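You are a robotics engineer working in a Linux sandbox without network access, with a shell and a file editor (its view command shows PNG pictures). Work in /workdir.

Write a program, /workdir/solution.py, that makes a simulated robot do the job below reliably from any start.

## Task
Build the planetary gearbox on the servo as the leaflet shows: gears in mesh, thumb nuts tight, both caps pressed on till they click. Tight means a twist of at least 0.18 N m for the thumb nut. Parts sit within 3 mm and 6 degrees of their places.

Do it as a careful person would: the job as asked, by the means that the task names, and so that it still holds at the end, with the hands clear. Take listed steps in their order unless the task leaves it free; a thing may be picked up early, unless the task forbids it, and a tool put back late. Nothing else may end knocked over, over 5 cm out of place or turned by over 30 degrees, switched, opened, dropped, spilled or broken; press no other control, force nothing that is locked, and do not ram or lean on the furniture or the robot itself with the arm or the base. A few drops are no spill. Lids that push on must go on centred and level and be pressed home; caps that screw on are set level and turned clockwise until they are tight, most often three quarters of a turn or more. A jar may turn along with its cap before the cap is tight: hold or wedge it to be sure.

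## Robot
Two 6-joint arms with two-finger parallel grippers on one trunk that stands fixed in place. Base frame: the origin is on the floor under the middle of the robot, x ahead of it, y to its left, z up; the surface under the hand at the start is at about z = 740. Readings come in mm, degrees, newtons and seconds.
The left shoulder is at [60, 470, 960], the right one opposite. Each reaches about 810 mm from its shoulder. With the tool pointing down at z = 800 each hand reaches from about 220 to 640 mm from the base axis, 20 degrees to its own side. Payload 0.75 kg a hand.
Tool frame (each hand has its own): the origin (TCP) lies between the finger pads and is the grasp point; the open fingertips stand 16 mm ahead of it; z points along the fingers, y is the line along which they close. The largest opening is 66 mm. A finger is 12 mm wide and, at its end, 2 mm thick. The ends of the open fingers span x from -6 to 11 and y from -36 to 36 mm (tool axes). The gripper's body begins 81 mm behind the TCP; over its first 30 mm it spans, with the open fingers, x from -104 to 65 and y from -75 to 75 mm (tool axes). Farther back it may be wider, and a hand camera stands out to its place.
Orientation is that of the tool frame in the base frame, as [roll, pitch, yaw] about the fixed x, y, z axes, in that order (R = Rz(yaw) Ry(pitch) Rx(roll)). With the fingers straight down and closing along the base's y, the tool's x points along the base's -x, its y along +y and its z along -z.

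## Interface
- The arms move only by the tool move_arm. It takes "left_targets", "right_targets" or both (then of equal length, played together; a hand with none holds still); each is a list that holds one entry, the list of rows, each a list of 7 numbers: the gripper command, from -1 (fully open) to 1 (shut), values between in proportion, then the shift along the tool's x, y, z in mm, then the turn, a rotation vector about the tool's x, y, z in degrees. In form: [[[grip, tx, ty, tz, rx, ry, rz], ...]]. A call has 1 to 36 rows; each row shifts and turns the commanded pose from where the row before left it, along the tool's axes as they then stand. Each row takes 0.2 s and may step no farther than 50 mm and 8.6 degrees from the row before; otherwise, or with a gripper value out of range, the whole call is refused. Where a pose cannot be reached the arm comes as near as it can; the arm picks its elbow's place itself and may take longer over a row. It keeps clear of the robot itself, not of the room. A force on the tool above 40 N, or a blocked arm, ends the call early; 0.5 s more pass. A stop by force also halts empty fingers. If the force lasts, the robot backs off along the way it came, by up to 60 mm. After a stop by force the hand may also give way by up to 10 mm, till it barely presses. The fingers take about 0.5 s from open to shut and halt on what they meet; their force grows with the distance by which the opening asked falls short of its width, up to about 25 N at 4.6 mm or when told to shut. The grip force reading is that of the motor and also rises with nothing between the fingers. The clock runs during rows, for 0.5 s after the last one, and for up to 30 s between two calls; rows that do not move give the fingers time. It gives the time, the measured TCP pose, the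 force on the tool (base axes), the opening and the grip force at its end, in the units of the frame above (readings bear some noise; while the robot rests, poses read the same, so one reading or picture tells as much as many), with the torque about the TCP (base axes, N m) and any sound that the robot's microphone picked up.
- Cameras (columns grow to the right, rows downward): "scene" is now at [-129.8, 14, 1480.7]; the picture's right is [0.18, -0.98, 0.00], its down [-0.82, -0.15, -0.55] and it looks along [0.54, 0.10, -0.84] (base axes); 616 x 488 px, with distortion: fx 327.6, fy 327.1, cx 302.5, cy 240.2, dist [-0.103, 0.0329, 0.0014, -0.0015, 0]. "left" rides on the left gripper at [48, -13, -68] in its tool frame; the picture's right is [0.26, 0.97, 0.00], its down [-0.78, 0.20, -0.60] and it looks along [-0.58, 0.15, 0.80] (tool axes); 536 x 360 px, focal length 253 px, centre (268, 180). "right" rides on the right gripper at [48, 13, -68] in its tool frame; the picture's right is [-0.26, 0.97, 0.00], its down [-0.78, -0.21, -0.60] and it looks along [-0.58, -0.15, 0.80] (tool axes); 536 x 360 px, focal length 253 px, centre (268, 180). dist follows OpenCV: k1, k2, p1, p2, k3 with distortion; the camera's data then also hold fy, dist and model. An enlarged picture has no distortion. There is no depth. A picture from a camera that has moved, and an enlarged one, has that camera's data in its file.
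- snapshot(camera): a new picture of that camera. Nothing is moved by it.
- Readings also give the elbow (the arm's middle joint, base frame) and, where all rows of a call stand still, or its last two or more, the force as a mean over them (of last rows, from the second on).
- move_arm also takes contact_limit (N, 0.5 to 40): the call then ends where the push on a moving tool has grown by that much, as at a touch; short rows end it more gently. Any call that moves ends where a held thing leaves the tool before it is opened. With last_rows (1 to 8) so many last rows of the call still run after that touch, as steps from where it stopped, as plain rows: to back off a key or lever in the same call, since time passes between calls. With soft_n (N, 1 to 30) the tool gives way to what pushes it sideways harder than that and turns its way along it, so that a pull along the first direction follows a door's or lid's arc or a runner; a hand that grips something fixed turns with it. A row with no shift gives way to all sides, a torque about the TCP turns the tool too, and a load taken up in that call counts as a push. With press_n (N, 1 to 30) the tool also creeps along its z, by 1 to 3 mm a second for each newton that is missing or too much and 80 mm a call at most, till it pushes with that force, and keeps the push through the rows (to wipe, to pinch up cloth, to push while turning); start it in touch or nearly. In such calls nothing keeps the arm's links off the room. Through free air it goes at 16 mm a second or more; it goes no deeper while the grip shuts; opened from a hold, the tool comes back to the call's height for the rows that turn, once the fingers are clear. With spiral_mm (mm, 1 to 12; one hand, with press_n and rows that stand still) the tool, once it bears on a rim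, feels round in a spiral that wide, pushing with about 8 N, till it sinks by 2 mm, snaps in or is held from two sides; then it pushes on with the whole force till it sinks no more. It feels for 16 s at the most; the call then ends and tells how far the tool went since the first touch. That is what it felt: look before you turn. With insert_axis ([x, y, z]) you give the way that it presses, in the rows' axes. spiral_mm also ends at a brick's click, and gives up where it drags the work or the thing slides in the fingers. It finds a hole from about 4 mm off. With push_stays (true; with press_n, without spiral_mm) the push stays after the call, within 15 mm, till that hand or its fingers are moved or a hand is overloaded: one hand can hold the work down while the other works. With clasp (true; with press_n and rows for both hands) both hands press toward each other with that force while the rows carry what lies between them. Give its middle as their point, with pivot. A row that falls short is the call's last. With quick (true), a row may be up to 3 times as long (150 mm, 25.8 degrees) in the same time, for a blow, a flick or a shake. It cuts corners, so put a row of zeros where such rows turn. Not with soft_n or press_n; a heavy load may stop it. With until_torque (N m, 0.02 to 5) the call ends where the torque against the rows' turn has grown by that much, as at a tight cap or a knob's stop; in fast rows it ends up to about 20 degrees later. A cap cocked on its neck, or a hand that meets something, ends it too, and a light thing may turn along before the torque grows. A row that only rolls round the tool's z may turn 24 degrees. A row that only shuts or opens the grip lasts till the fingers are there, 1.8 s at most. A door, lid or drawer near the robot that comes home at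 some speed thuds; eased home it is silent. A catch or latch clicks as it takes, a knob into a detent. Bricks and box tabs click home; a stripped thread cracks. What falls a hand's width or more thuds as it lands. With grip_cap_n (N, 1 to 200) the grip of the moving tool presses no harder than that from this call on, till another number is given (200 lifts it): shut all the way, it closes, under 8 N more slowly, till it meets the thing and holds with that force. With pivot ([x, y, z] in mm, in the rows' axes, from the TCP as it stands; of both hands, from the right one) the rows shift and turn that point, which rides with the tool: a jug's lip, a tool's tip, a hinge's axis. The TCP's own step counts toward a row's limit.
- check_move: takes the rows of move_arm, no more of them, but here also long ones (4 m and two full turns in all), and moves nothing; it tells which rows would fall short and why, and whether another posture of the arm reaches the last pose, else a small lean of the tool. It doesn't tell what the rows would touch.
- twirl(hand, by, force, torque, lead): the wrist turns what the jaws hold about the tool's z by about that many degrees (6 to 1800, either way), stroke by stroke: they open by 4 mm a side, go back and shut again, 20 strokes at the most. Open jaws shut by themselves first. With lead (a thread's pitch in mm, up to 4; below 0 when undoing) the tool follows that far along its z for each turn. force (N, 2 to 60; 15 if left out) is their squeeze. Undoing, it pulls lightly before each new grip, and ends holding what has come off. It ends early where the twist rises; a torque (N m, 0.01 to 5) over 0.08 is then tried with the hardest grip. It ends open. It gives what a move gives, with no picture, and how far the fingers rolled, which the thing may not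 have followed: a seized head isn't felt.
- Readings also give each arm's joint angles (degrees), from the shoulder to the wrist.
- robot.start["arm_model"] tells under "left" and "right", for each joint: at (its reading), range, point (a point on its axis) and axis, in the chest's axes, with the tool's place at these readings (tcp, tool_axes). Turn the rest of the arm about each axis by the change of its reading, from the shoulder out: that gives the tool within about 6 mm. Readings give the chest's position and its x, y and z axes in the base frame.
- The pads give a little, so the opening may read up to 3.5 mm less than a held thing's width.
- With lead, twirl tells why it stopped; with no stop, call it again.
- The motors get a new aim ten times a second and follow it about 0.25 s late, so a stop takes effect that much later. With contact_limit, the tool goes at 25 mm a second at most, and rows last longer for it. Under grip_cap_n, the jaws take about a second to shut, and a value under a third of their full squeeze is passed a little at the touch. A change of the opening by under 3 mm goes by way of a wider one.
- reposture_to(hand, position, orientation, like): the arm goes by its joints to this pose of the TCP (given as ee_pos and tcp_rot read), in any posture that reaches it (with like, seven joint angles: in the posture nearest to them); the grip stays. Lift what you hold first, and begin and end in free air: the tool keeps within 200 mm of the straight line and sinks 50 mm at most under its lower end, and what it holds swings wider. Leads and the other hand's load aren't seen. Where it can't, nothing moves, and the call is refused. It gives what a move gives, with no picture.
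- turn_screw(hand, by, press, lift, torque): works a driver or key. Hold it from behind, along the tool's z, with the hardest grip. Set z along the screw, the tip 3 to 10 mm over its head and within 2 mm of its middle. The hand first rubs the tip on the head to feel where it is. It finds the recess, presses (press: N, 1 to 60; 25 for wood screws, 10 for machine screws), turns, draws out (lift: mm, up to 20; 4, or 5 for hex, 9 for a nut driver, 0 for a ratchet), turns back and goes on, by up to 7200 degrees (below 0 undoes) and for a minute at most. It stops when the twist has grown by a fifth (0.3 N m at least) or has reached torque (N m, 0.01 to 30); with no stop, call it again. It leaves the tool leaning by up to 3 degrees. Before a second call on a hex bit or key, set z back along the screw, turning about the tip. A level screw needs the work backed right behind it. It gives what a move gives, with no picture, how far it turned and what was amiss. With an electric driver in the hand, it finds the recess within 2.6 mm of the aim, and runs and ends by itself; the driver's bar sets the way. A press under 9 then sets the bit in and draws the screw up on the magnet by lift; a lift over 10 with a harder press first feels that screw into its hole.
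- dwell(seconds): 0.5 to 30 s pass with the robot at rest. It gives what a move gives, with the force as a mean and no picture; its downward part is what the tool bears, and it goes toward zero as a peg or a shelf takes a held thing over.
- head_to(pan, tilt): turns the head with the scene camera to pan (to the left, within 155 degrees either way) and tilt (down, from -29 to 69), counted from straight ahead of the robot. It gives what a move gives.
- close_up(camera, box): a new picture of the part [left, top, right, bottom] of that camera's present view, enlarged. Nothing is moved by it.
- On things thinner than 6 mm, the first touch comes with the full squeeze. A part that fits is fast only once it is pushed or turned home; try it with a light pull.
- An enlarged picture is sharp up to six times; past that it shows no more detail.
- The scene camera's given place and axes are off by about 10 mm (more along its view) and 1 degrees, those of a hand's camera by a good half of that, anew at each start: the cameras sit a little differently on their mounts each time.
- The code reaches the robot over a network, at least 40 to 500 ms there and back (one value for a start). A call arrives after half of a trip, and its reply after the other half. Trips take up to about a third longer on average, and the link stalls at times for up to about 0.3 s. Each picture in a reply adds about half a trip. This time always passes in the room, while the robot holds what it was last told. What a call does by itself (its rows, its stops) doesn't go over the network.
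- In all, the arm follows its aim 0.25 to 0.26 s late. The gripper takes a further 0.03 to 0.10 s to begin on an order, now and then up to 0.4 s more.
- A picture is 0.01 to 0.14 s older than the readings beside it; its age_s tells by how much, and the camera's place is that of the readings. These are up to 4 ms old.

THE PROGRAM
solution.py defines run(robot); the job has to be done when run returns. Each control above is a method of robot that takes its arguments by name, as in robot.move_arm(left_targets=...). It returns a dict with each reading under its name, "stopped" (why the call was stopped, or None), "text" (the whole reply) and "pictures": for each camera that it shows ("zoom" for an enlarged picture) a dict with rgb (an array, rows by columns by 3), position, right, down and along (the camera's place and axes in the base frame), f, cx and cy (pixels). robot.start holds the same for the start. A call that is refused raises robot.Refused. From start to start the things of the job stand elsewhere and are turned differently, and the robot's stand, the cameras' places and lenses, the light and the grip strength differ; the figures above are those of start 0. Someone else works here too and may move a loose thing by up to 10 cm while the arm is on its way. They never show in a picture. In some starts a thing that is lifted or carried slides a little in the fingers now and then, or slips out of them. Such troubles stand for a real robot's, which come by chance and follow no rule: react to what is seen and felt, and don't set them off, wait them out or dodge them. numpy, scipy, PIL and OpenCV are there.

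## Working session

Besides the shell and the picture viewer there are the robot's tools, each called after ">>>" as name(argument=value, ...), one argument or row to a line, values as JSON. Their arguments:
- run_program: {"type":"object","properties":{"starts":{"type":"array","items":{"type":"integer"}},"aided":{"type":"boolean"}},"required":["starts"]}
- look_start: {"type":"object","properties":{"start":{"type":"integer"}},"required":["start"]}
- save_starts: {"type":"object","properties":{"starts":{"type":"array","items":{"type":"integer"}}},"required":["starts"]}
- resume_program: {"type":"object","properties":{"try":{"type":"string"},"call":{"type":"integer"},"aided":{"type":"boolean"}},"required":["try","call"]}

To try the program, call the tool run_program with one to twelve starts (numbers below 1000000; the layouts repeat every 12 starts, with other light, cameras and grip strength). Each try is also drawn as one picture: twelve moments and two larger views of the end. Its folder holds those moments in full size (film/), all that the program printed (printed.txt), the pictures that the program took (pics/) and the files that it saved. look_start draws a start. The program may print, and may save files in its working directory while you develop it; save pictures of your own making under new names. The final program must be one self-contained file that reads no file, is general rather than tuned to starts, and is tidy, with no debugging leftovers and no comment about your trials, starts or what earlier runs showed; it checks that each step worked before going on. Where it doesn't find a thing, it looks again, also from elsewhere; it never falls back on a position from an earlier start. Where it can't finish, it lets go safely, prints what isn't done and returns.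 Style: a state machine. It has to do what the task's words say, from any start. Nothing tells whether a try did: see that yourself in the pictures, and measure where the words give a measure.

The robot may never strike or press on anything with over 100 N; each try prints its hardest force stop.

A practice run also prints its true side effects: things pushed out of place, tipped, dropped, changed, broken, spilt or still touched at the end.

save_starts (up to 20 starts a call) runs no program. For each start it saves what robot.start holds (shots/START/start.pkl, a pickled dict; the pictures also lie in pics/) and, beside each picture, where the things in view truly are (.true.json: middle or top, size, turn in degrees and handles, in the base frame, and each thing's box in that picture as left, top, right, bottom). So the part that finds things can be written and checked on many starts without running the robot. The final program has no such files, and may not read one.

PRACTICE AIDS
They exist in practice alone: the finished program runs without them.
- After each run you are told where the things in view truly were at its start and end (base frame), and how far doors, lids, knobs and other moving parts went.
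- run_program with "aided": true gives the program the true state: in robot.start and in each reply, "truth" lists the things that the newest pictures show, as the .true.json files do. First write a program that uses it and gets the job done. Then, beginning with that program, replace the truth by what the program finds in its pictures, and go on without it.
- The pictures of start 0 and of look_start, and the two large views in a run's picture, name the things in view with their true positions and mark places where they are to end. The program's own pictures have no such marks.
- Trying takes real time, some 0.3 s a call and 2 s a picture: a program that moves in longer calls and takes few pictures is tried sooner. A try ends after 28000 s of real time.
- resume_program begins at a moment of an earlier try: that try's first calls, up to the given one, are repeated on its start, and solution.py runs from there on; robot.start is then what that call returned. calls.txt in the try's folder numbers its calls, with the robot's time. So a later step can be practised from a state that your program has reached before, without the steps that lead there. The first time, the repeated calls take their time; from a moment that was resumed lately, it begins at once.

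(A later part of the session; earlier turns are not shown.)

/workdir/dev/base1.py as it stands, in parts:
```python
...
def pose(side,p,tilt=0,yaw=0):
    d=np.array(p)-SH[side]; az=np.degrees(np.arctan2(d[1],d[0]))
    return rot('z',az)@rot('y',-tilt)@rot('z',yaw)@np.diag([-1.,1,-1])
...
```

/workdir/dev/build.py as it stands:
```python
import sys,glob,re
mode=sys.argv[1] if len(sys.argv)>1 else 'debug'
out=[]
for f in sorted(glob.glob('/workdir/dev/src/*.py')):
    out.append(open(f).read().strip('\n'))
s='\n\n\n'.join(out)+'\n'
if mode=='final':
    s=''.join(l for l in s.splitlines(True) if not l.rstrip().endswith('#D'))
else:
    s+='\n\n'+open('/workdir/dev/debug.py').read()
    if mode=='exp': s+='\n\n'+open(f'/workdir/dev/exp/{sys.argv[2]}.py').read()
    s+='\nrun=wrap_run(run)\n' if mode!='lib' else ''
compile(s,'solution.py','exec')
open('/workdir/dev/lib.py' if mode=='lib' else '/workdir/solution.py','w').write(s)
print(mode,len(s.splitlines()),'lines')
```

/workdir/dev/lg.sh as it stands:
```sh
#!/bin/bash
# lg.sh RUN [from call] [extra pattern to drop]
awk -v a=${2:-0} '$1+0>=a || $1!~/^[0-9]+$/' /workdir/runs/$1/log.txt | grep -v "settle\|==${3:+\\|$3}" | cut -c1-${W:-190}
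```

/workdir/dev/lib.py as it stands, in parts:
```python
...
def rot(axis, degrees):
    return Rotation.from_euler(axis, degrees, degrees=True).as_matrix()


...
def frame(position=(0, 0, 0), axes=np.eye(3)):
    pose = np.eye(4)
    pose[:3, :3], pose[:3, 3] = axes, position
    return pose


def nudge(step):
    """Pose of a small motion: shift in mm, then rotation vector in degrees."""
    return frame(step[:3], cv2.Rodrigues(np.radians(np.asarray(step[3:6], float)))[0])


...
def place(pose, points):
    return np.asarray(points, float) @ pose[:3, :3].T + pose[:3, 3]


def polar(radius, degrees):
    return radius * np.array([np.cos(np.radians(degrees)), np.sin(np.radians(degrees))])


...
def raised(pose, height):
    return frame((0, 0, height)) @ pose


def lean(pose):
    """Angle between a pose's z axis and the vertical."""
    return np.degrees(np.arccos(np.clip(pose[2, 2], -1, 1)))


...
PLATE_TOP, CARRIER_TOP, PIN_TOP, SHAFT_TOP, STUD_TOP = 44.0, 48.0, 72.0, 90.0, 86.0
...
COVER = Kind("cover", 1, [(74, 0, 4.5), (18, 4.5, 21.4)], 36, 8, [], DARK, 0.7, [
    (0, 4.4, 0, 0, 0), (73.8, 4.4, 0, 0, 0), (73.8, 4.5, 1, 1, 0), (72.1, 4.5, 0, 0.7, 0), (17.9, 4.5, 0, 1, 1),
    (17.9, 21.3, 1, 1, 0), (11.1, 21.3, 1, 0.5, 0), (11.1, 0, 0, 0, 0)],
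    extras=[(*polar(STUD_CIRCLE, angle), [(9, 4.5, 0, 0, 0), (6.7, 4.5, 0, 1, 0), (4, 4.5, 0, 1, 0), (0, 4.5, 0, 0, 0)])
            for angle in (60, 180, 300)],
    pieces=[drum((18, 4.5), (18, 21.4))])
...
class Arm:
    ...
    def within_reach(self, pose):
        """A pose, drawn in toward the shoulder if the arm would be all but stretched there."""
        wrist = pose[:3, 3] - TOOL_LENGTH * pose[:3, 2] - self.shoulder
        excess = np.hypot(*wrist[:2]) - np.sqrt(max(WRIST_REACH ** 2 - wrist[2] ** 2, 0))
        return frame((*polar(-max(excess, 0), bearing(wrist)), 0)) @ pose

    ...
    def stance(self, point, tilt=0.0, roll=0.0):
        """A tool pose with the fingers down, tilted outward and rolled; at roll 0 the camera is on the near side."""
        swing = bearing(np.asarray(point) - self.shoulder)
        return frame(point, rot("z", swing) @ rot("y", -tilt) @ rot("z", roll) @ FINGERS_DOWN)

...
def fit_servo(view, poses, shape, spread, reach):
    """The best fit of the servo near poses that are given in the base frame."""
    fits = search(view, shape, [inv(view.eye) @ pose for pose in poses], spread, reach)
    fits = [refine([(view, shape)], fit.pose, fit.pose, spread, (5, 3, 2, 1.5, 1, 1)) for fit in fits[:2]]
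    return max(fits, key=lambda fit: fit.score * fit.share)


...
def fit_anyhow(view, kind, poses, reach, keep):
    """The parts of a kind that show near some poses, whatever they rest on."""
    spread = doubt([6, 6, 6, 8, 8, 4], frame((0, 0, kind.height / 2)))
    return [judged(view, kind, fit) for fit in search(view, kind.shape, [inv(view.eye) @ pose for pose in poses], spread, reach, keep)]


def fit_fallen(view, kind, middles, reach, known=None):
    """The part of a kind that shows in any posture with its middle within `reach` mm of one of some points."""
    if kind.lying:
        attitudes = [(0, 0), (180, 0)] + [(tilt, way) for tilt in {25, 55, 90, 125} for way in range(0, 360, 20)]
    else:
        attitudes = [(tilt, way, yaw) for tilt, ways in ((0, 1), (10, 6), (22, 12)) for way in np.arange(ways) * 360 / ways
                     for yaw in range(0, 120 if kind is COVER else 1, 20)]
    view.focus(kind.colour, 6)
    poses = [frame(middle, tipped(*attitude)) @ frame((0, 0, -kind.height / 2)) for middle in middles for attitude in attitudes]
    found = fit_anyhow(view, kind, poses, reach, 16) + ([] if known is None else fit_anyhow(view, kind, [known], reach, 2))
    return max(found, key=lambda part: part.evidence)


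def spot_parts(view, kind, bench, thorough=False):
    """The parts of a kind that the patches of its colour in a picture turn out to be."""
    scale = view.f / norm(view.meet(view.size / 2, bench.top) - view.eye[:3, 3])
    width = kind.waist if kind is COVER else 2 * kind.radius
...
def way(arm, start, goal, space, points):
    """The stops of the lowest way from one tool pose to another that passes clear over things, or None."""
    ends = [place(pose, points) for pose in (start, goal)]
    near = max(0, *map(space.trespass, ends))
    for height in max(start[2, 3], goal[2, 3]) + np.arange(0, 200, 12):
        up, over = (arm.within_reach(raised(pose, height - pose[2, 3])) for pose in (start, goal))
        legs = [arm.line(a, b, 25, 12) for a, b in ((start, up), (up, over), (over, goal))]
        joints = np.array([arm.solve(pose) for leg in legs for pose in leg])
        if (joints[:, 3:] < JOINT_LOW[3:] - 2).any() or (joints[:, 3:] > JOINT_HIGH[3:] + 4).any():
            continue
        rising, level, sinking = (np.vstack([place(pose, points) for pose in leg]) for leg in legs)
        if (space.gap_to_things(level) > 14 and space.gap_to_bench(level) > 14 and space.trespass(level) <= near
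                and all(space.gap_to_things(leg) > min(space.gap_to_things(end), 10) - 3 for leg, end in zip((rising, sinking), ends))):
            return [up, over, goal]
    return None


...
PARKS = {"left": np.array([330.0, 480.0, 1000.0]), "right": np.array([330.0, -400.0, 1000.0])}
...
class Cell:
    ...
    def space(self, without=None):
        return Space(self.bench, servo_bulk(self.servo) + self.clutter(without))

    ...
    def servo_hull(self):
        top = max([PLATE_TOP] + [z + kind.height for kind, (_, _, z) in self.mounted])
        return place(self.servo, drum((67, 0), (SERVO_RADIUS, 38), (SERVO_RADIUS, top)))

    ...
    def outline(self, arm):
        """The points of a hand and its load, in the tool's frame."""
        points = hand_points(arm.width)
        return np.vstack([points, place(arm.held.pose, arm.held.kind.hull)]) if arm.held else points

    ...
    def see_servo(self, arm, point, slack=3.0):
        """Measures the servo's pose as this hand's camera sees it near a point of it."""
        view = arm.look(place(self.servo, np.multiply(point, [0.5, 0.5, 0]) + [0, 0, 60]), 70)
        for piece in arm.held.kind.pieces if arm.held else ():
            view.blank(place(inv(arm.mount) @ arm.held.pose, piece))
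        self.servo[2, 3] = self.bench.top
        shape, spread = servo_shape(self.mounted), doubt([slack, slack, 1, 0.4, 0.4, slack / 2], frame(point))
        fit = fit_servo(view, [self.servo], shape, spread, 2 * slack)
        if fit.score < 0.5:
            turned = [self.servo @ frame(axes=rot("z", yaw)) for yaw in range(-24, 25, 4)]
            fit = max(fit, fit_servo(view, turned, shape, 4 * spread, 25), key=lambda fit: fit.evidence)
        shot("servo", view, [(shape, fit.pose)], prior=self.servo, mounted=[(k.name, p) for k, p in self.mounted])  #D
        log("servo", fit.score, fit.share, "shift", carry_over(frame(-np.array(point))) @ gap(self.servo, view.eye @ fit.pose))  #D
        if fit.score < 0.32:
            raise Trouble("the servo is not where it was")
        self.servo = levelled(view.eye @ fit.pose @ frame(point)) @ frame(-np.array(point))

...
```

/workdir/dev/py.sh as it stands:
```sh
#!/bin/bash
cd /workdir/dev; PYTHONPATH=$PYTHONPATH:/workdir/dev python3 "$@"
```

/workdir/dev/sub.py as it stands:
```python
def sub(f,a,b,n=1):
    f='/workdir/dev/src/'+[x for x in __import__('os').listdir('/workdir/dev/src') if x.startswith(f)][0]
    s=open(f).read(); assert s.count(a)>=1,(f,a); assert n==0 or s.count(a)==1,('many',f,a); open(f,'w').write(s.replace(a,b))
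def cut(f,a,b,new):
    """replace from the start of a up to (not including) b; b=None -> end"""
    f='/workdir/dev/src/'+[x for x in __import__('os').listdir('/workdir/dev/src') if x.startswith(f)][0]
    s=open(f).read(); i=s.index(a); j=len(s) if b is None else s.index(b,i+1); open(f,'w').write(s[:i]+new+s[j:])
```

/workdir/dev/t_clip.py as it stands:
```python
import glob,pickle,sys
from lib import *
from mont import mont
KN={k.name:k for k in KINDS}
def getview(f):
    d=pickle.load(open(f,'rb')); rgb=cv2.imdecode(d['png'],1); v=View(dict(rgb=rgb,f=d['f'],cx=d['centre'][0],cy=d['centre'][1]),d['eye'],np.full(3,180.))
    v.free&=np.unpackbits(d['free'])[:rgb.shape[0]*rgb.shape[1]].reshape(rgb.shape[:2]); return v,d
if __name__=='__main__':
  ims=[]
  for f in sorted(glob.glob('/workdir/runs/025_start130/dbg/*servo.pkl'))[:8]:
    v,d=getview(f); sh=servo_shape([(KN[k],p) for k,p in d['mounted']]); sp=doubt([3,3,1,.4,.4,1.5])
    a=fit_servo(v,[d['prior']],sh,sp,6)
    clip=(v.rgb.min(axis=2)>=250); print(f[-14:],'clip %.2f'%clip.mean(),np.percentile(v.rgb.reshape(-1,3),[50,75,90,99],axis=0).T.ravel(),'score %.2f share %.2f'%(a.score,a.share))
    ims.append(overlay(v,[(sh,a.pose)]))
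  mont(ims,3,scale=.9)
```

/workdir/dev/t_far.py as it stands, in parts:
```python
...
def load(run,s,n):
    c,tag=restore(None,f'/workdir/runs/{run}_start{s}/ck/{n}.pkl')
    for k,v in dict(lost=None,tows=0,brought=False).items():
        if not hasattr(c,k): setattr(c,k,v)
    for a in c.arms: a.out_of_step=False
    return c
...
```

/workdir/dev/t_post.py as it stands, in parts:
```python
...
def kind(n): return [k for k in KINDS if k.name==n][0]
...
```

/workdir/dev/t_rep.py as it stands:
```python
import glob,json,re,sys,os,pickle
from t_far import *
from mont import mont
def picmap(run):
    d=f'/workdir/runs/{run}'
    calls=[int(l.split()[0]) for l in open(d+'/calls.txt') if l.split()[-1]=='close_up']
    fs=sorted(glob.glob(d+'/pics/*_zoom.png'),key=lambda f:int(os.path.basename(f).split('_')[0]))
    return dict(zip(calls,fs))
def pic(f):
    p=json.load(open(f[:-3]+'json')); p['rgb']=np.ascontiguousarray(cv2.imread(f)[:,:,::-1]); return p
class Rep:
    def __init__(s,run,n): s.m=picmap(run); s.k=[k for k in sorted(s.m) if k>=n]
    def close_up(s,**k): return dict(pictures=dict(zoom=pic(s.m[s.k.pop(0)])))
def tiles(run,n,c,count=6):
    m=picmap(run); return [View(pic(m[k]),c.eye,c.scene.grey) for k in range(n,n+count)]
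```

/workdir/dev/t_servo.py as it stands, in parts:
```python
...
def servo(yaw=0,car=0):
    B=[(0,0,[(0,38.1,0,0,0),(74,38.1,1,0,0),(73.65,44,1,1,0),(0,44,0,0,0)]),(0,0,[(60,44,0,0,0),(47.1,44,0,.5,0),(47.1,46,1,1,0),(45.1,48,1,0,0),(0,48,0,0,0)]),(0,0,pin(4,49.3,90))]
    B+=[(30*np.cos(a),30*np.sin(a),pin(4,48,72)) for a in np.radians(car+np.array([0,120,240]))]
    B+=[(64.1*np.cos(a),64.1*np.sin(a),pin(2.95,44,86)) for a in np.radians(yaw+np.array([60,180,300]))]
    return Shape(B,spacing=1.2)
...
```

View /tmp/m.png

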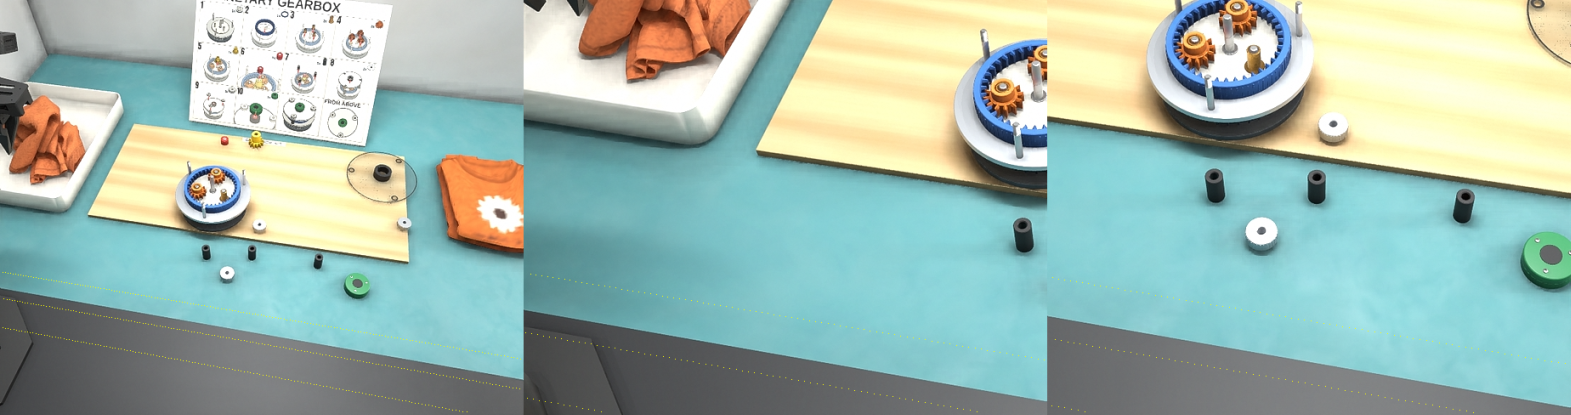

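```bash
cd /workdir/dev; cat > /tmp/e.py <<'E'
from sub import *
# way: fall back on sloping ways
sub('70','''    for height in max(start[2, 3], goal[2, 3]) + np.arange(0, 200, 12):
        up, over = (arm.within_reach(raised(pose, height - pose[2, 3])) for pose in (start, goal))
''','''    level_ways = [(height - start[2, 3], height - goal[2, 3]) for height in max(start[2, 3], goal[2, 3]) + np.arange(0, 200, 12)]
    for rises in level_ways + sorted(itertools.product((0, 25, 60, 110), repeat=2), key=sum):
        up, over = (arm.within_reach(raised(pose, rise)) for pose, rise in zip((start, goal), rises))
''')
sub('70','''    """The stops of the lowest way from one tool pose to another that passes clear over things, or None."""''',
'''    """The stops of the lowest way from one tool pose to another that passes clear over things, level if it can be; or None."""''')
# yaw scan
sub('80','''            fit = max(fit, fit_servo(view, turned, shape, 4 * spread, 25), key=lambda fit: fit.evidence)
''','''            fit = max(fit, fit_servo(view, turned, shape, 4 * spread, 25), key=lambda fit: fit.evidence)
        turned = [view.eye @ fit.pose @ frame(axes=rot("z", yaw)) for yaw in range(-30, 31, 2)]
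        fit = max(fit, fit_servo(view, turned, shape, spread, 3), key=lambda found: found.evidence + 12 * (found is fit))
''')
# polish fallen parts
sub('60','''    found = fit_anyhow(view, kind, poses, reach, 16) + ([] if known is None else fit_anyhow(view, kind, [known], reach, 2))
    return max(found, key=lambda part: part.evidence)
''','''    found = fit_anyhow(view, kind, poses, reach, 16) + ([] if known is None else fit_anyhow(view, kind, [known], reach, 2))
    centre = frame((0, 0, kind.height / 2))
    for part in sorted(found, key=lambda part: -part.evidence)[:3]:
        rocked = [part.pose @ centre @ nudge([0, 0, 0, x, y, 0]) @ inv(centre) for x in range(-14, 15, 7) for y in range(-14, 15, 7)]
        found += fit_anyhow(view, kind, rocked, 4, 4)
    return max(found, key=lambda part: part.evidence)
''')
E
./py.sh /tmp/e.py; python3 build.py lib; cat > /tmp/t.py <<'E'
from t_rep import *
from t_clip import getview,KN
c=load('027',121,654); print(way(c.left,c.left.tool,c.left.stance(PARKS['left']),c.space(),c.outline(c.left)) is not None)
ims=[]
for f in sorted(glob.glob('/workdir/runs/027*/dbg/*_hunt.pkl')):
    v,d=getview(f); k=KN[d['kind']]; r,s=f.split('/')[3].split('_start'); n=int(f[-13:-9])
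    if k is COVER: continue
    cks=sorted(int(os.path.basename(x)[:-4]) for x in glob.glob(f'/workdir/runs/{r}_start{s}/ck/*.pkl'))
    c=load(r,s,max(x for x in cks if x<n)); v.grey=c.left.camera.grey; c.servo=d['servo']
    levels = np.arange(PLATE_TOP, c.servo_hull()[:, 2].max() - c.servo[2, 3] + 10, 16) + min(k.radius, k.height) / 2
    middles = place(c.servo, [(*polar(radius, angle), level) for level in levels for radius, angle in [(0, 0)] + [(48, angle) for angle in range(0, 360, 60)]])
    old=v.eye@d['poses'][0]; t=time.time(); p=fit_fallen(v,k,middles,30)
    sv=[np.array(t[1]) for t in d['truth'] if t[0].startswith('gearbox s')]
    T=[t for t in d['truth'] if t[0]==k.name[:9] and sv and np.hypot(*(np.array(t[1])-sv[0])[:2])<80 and t[1][2]>790]
    print(s,n,k.name[:7],'%.2f'%p.score,(p.middle-c.servo[:3,3]).round(),round(lean(p.pose)),round(lean(old)),'true',[((np.array(t[1])-sv[0]+(0,0,45)).tolist(),t[2]) for t in T],'%.0fs'%(time.time()-t))
E
./py.sh /tmp/t.py;  W=200 ./lg.sh 027_start112 371 | head -24
```

```text
lib 2247 lines
True
112 188 flanged 0.85 [ 16. -21.  58.] 1 0 true [([17.0, -20.0, 59.0], 0)] 3s
112 192 flanged 0.88 [ 15. -21.  61.] 1 1 true [([17.0, -20.0, 59.0], 0)] 3s
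112 367 planet  0.71 [ 7. 34. 67.] 48 52 true [([30.0, -1.0, 60.0], 0), ([8.0, 34.0, 67.0], 47)] 5s
112 371 planet  0.62 [ 8. 35. 66.] 46 40 true [([30.0, -1.0, 60.0], 0), ([8.0, 34.0, 67.0], 47)] 6s
112 535 spacer  0.38 [-38. -17.  58.] 30 24 true [] 6s
112 539 spacer  0.66 [-81.  -3.  39.] 17 15 true [] 6s
112 701 spacer  0.66 [ 38. -56.  53.] 2 28 true [([36.0, -52.0, 59.0], 0), ([45.0, 44.0, 59.0], 0), ([-62.0, 17.0, 59.0], 0)] 6s
112 705 spacer  0.92 [ 38. -51.  54.] 1 1 true [([36.0, -52.0, 59.0], 0), ([45.0, 44.0, 59.0], 0), ([-62.0, 17.0, 59.0], 0)] 6s
112 753 spacer  0.31 [ -3. -54.  40.] 31 31 true [([46.0, 43.0, 59.0], 0), ([-61.0, 19.0, 59.0], 0)] 6s
112 757 spacer  0.39 [22. 41. 41.] 27 25 true [([46.0, 43.0, 59.0], 0), ([-61.0, 19.0, 59.0], 0)] 6s
112 841 spacer  0.39 [  3. -47.  50.] 33 29 true [([28.0, 57.0, 59.0], 0), ([-64.0, -3.0, 59.0], 0)] 5s
112 845 spacer  0.57 [25. 36. 35.] 33 31 true [([28.0, 57.0, 59.0], 0), ([-64.0, -3.0, 59.0], 0)] 6s
112 874 spacer  0.42 [  7. -49.  46.] 36 21 true [([28.0, 57.0, 59.0], 0), ([-64.0, -3.0, 59.0], 0)] 6s
112 878 spacer  0.56 [22. 17. 69.] 30 25 true [([28.0, 57.0, 59.0], 0), ([-64.0, -3.0, 59.0], 0)] 6s
113 246 planet  0.18 [-22. -30.  50.] 89 89 true [] 5s
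113 250 planet  0.27 [-2. 61. 60.] 64 123 true [] 6s
113 310 planet  0.81 [21. 19. 64.] 91 91 true [([-14.0, 27.0, 60.0], 0), ([21.0, 19.0, 64.0], 90)] 6s
113 314 planet  0.80 [20. 18. 68.] 90 90 true [([-14.0, 27.0, 60.0], 0), ([21.0, 19.0, 64.0], 90)] 5s
113 1006 encoder 0.87 [-14. -10.  96.] 35 35 true [] 6s
113 1010 encoder 0.88 [-14.  -9.  96.] 35 36 true [] 6s
115 355 planet  0.65 [-10.  26.  66.] 31 30 true [([-10.0, 27.0, 66.0], 31), ([21.0, 23.0, 60.0], 0)] 6s
115 359 planet  0.68 [-11.  26.  68.] 29 29 true [([-10.0, 27.0, 66.0], 31), ([21.0, 23.0, 60.0], 0)] 5s
115 503 magnet  0.93 [-14.  25.  55.] 13 15 true [([-13.0, 27.0, 54.0], 0)] 4s
115 507 magnet  0.76 [-13.  27.  54.] 2 1 true [([-13.0, 27.0, 54.0], 0)] 4s
119 343 planet  0.13 [-22. -30.  51.] 90 85 true [([31.0, -1.0, 60.0], 0)] 6s
119 347 planet  0.11 [-18.  34.  50.] 88 87 true [([31.0, -1.0, 60.0], 0)] 6s
119 402 planet  0.19 [-21. -25.  60.] 91 91 true [([31.0, -1.0, 60.0], 0), ([-14.0, 26.0, 60.0], 0)] 6s
119 406 planet  0.09 [ -9. -26.  38.] 90 91 true [([31.0, -1.0, 60.0], 0), ([-14.0, 26.0, 60.0], 0)] 6s
119 481 planet  0.16 [-20. -20.  66.] 90 89 true [([31.0, -1.0, 60.0], 0), ([-14.0, 26.0, 60.0], 0)] 6s
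119 485 planet  0.09 [-10. -20.  16.] 18 94 true [([31.0, -1.0, 60.0], 0), ([-14.0, 26.0, 60.0], 0)] 6s
119 559 planet  0.15 [ -9. -24.  63.] 90 89 true [([31.0, -1.0, 60.0], 0), ([-14.0, 26.0, 60.0], 0)] 5s
119 563 planet  0.07 [-10. -28.  41.] 87 91 true [([31.0, -1.0, 60.0], 0), ([-14.0, 26.0, 60.0], 0)] 5s
119 637 planet  0.14 [-20. -21.  62.] 90 89 true [([31.0, -1.0, 60.0], 0), ([-14.0, 26.0, 60.0], 0)] 5s
119 641 planet  0.08 [ -9. -26.  41.] 92 92 true [([31.0, -1.0, 60.0], 0), ([-14.0, 26.0, 60.0], 0)] 5s
119 715 planet  0.15 [-20. -21.  63.] 90 88 true [([31.0, -1.0, 60.0], 0), ([-14.0, 26.0, 60.0], 0)] 5s
119 719 planet  0.08 [-18. -20.  37.] 87 88 true [([31.0, -1.0, 60.0], 0), ([-14.0, 26.0, 60.0], 0)] 5s
119 1113 thumb n 0.57 [29. 56. 80.] 12 10 true [] 6s
119 1117 thumb n 0.74 [28. 58. 83.] 2 2 true [] 8s
119 1156 thumb n 0.57 [28. 57. 80.] 11 11 true [] 8s
119 1160 thumb n 0.75 [28. 59. 83.] 2 2 true [] 7s
121 170 flanged 0.00 [-17.  28.  53.] 11 4 true [] 3s
121 174 flanged 0.32 [37. 61. 59.] 48 49 true [] 3s
121 488 magnet  0.83 [-27.   3.  55.] 40 40 true [([-27.0, 5.0, 58.0], 139)] 3s
121 492 magnet  0.91 [-26.   7.  52.] 37 37 true [([-27.0, 5.0, 58.0], 139)] 3s
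121 579 spacer  0.18 [ 4. 38. 45.] 86 18 true [([42.0, 48.0, 59.0], 0)] 3s
121 583 spacer  0.42 [ 8. 11. 89.] 36 19 true [([42.0, 48.0, 59.0], 0)] 4s
121 1068 encoder 0.86 [  4. -14.  78.] 49 49 true [] 5s
121 1072 encoder 0.85 [  5. -12.  81.] 51 51 true [] 5s
130 925 thumb n 0.45 [43. 44. 87.] 91 119 true [([-64.0, 10.0, 85.0], 0)] 8s
130 929 thumb n 0.11 [11. 43. 73.] 123 122 true [([-64.0, 10.0, 85.0], 0)] 8s
 371  687.8 hunt 0.56 108.62 [475.35 242.66 811.63] 39.58 [('planet ge', [488.0, 209.0, 809.0], 0, -97.0), ('planet ge', [657.0, 117.0, 760.0], 0, 73.0), ('planet ge', [466.0, 244.0, 816.0], 47, -78.0
 371  687.8 grasp left planet gear [472.98 241.51 818.71] -199.34 0 12.78 line_up
 375  706.1 inspect planet gear 0.62 moved [ 0.68 -0.9  -0.26] lean 47.28 z 62.10 ('planet ge', [466.0, 244.0, 816.0], 47, -78.0)
 382  717.1 TROUBLE the left hand is held off its aim
 391  736.4 track servo 0.69 1.00 [ 0.25  0.62  0.29  0.11  0.36 -0.09]
 392  736.4 board 0.95 1.00 [547.85 119.44 749.26] -0.22
 398  736.4 survey cover[616. -53. 759.] 0.93; encoder[332. -10. 748.] 0.90; magnet [430. 414. 756.] 0.89; spacer [ 313. -100.  754.] 0.69; spacer [ 356. -175.  754.] 0.68; planet [665. 114. 760.] 0.6
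 398  736.4 grasp left planet gear [473.66 240.61 818.45] -140.23 0 9.63 line_up
 399  745.3 TROUBLE there is no clear way for the hand
 403  749.1 track servo 0.69 1.00 [ 0.37  0.64  0.28  0.11  0.32 -0.11]
 404  749.1 board 0.95 1.00 [547.85 119.44 749.26] -0.22
 410  749.1 survey cover[616. -53. 759.] 0.93; encoder[332. -10. 748.] 0.90; magnet [430. 414. 756.] 0.90; spacer [ 313. -100.  754.] 0.70; spacer [ 356. -175.  754.] 0.68; planet [665. 114. 760.] 0.6
 410  749.1 grasp left planet gear [473.66 240.61 818.45] -140.23 0 9.63 line_up
 411  758.5 TROUBLE there is no clear way for the hand
 411  758.5 SKIP planet gear [] [('planet ge', [489.0, 209.0, 809.0], 0, -97.0), ('planet ge', [658.0, 118.0, 760.0], 0, 73.0), ('planet ge', [466.0, 244.0, 816.0], 47, -78.0)]
 414  762.2 grasp left planet gear [664.62 114.17 760.13] -30.49 34 5.11 land
 417  769.1 inspect planet gear 0.70 moved [0.91 0.2  1.19] lean 0.62 z 1.43 ('planet ge', [658.0, 118.0, 760.0], 0, 73.0)
 423  779.6 gripped 18.80 24.20 [ 0.03 -0.89  1.22 -0.14 -0.27  0.18]
 424  782.2 landing 9.00 [578.   252.   748.89] [  10.63   51.38   70.23   40.49   60.94 -101.13]
 427  787.8 load 0.66 0.72 shift [-0.27 -0.14  0.46 -0.06 -0.04  0.02] pose [-0.56  0.   -0.83 13.97 -0.12 28.27]
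 429  792.0 put down [-1.4   1.27 -2.45 -0.58 -0.24  0.08] [-0.8  2.1  7.3]
 431  795.5 grasp left planet gear [578.   252.   759.89] -142.84 0 3.60 line_up
 434  800.1 inspect planet gear 0.70 moved [-0.79  2.17  1.99] lean 0.94 z 1.99 ('planet ge', [569.0, 258.0, 760.0], 0, 20.0)
 437  806.4 gripped 18.90 23.70 [ 0.5  -0.58  0.84  0.1  -0.07 -0.19]
```

```bash
cd /workdir/dev; python3 - <<'E'
import cv2,numpy as np,pickle
R='/workdir/runs/027_start'
def im(f,z=1):
    d=pickle.load(open(R+f,'rb')); a=cv2.imdecode(d['png'],1)[:,:,::-1]
    p=d['poses'][0][:3,3]; u=p[:2]/p[2]*d['f']+d['centre']; h=180/z
    a=cv2.getRectSubPix(np.ascontiguousarray(a),(int(2.2*h),int(2*h)),tuple(map(float,u))); return cv2.resize(a,(396,360),interpolation=cv2.INTER_CUBIC)
L=[im('121/dbg/0488_hunt.pkl',3),im('121/dbg/0492_hunt.pkl',3),im('115/dbg/0503_hunt.pkl',3),im('121/dbg/1072_hunt.pkl',2),
   im('112/dbg/0375_part.pkl'),im('113/dbg/0310_hunt.pkl',1.5),im('113/dbg/0314_hunt.pkl',1.5),im('115/dbg/0355_hunt.pkl',1.5)]
cv2.imwrite('/tmp/m.png',np.vstack([np.hstack(L[:4]),np.hstack(L[4:])]))
E
sed -n '/^ 375/,/^ 382/p' ../runs/027_start112/log.txt | cut -c1-120;  sed -n '/^ 314/,/^ 375/p' ../runs/027_start113/log.txt | grep -v "==\|track\|board\|survey" | cut -c1-130 | head -40
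```

```text
 375  706.1 inspect planet gear 0.62 moved [ 0.68 -0.9  -0.26] lean 47.28 z 62.10 ('planet ge', [466.0, 244.0, 816.0], 4
 376  709.1    settle [ -4.53 -13.51  14.91] 1.79 [-1.53  1.31  0.83  0.04 -0.88  0.03] [-1 -1  1  1 -1  1]
 377  710.6    settle [ -4.54 -13.59  14.61] 2.16 [-1.61  1.61  0.23  0.15 -0.35 -0.25] [-1  1  1  1 -1  1]
 378  711.9    settle [ -4.38 -13.91  14.43] 1.90 [-1.62  1.24  0.82  0.19 -0.8   0.11] [-1  1 -1  1 -1  1]
 379  713.2    settle [ -4.45 -13.69  14.56] 1.96 [-1.66  1.28  0.67  0.34 -0.76 -0.  ] [-1  1  1  1 -1  1]
 380  714.5    settle [ -4.41 -13.79  14.48] 2.09 [-1.72  1.31  0.56  0.47 -0.66 -0.07] [-1  1  1  1 -1  1]
 381  715.8    settle [ -4.42 -13.79  14.48] 2.11 [-1.72  1.32  0.53  0.47 -0.63 -0.08] [-1  1  1  1 -1  1]
 382  717.1 TROUBLE the left hand is held off its aim
 314  498.1 hunt 0.80 122.29 [481.1  206.34 815.19] 90.06 [('planet ge', [447.0, 212.0, 809.0], 0, -149.0), ('planet ge', [473.0, 
 314  498.1 grasp left planet gear [482.52 206.46 808.98] 29.61 78 63.93 land
 317  508.6 inspect planet gear 0.69 moved [-0.64  0.72  4.16] lean 91.25 z 66.78 ('planet ge', [482.0, 204.0, 813.0], 90, -60.0)
 318  510.8    settle [-0.68  1.29 -2.28] 0.28 [ 0.05 -0.11 -0.27  0.12  0.14 -0.03] [ 1  1  1  1 -1 -1]
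 319  513.2    settle [ 3.63 -0.8   7.39] 1.06 [ 0.18  0.7   0.28 -0.19 -0.    0.32] [ 1  1  1  1 -1 -1]
 320  514.2    settle [ 3.63 -0.8   7.39] 1.06 [ 0.18  0.7   0.28 -0.19 -0.    0.32] [ 1  1  1  1 -1 -1]
 321  515.2    settle [ 3.84 -0.86  7.17] 1.26 [ 0.23  0.77  0.09 -0.33  0.28  0.46] [ 1  1  1  1 -1 -1]
 322  516.2    settle [ 3.78 -0.84  7.18] 1.09 [ 0.27  0.62  0.35 -0.39 -0.05  0.47] [ 1  1  1  1 -1 -1]
 323  517.3    settle [ 3.9  -0.86  7.07] 1.20 [ 0.27  0.66  0.26 -0.39  0.09  0.58] [ 1  1  1  1 -1 -1]
 324  518.3    settle [ 3.75 -0.81  7.06] 1.42 [ 0.28  0.86 -0.12 -0.44  0.49  0.66] [ 1  1  1  1 -1 -1]
 325  519.3 TROUBLE the left hand is held off its aim
 340  531.3 grasp left planet gear [481.88 207.19 813.14] -149.53 -66 37.60 land
 343  544.6 inspect planet gear 0.71 moved [-0.14 -0.04 -0.43] lean 89.67 z 66.04 ('planet ge', [482.0, 204.0, 814.0], 90, -60.0)
 344  546.8    settle [-0.72  1.24 -2.11] 0.32 [-0.02  0.02 -0.41  0.28  0.26  0.2 ] [ 1  1  1 -1 -1 -1]
 345  549.0    settle [ 0.02 -1.81  5.72] 0.34 [-0.07  0.46  0.24 -0.29 -0.48 -0.32] [ 1  1  1  1 -1 -1]
 346  550.0    settle [ 0.03 -1.84  5.71] 0.42 [-0.05  0.52  0.13 -0.34 -0.36 -0.3 ] [-1  1  1  1 -1 -1]
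 347  551.1    settle [ 0.34 -1.98  5.7 ] 0.57 [-0.02  0.52  0.11 -0.42 -0.26 -0.36] [-1  1 -1  1 -1 -1]
 348  552.1    settle [ 0.54 -1.98  5.7 ] 0.59 [-0.01  0.5   0.15 -0.42 -0.26 -0.36] [-1  1 -1  1 -1 -1]
 349  553.1    settle [ 0.64 -2.08  5.6 ] 0.58 [-0.01  0.45  0.22 -0.42 -0.29 -0.37] [-1  1 -1  1 -1 -1]
 350  554.2    settle [ 0.98 -2.16  5.61] 0.66 [ 0.01  0.17  0.72 -0.44 -0.72 -0.69] [-1  1 -1  1 -1 -1]
 351  555.2 TROUBLE the left hand is held off its aim
 367  572.1 grasp left planet gear [481.74 207.15 812.7 ] -149.92 -66 39.39 land
 370  585.7 inspect planet gear 0.68 moved [ 0.3   1.14 -0.27] lean 89.63 z 65.77 ('planet ge', [482.0, 205.0, 813.0], 90, -58.0)
 371  588.0    settle [0.53 0.11 0.62] 0.34 [-0.06 -0.04  0.28  0.25 -0.19  0.06] [-1 -1  1  1 -1 -1]
 372  590.4    settle [-0.49 -2.86  4.67] 0.32 [-0.3   0.43  0.16 -0.06 -0.27 -0.21] [ 1  1  1  1 -1 -1]
 373  591.4    settle [ 0.17 -3.2   4.96] 0.26 [-0.24  0.22  0.56 -0.21 -0.56 -0.59] [-1  1 -1  1 -1 -1]
 374  592.4    settle [-0.22 -3.36  4.67] 0.90 [-0.07  0.29  0.24 -0.73 -0.35 -0.63] [-1  1  1  1 -1 -1]
 375  593.4    settle [ 0.15 -3.36  4.16] 0.93 [-0.2   0.25  0.33 -0.37 -0.25 -1.15] [-1  1 -1 -1 -1 -1]
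```

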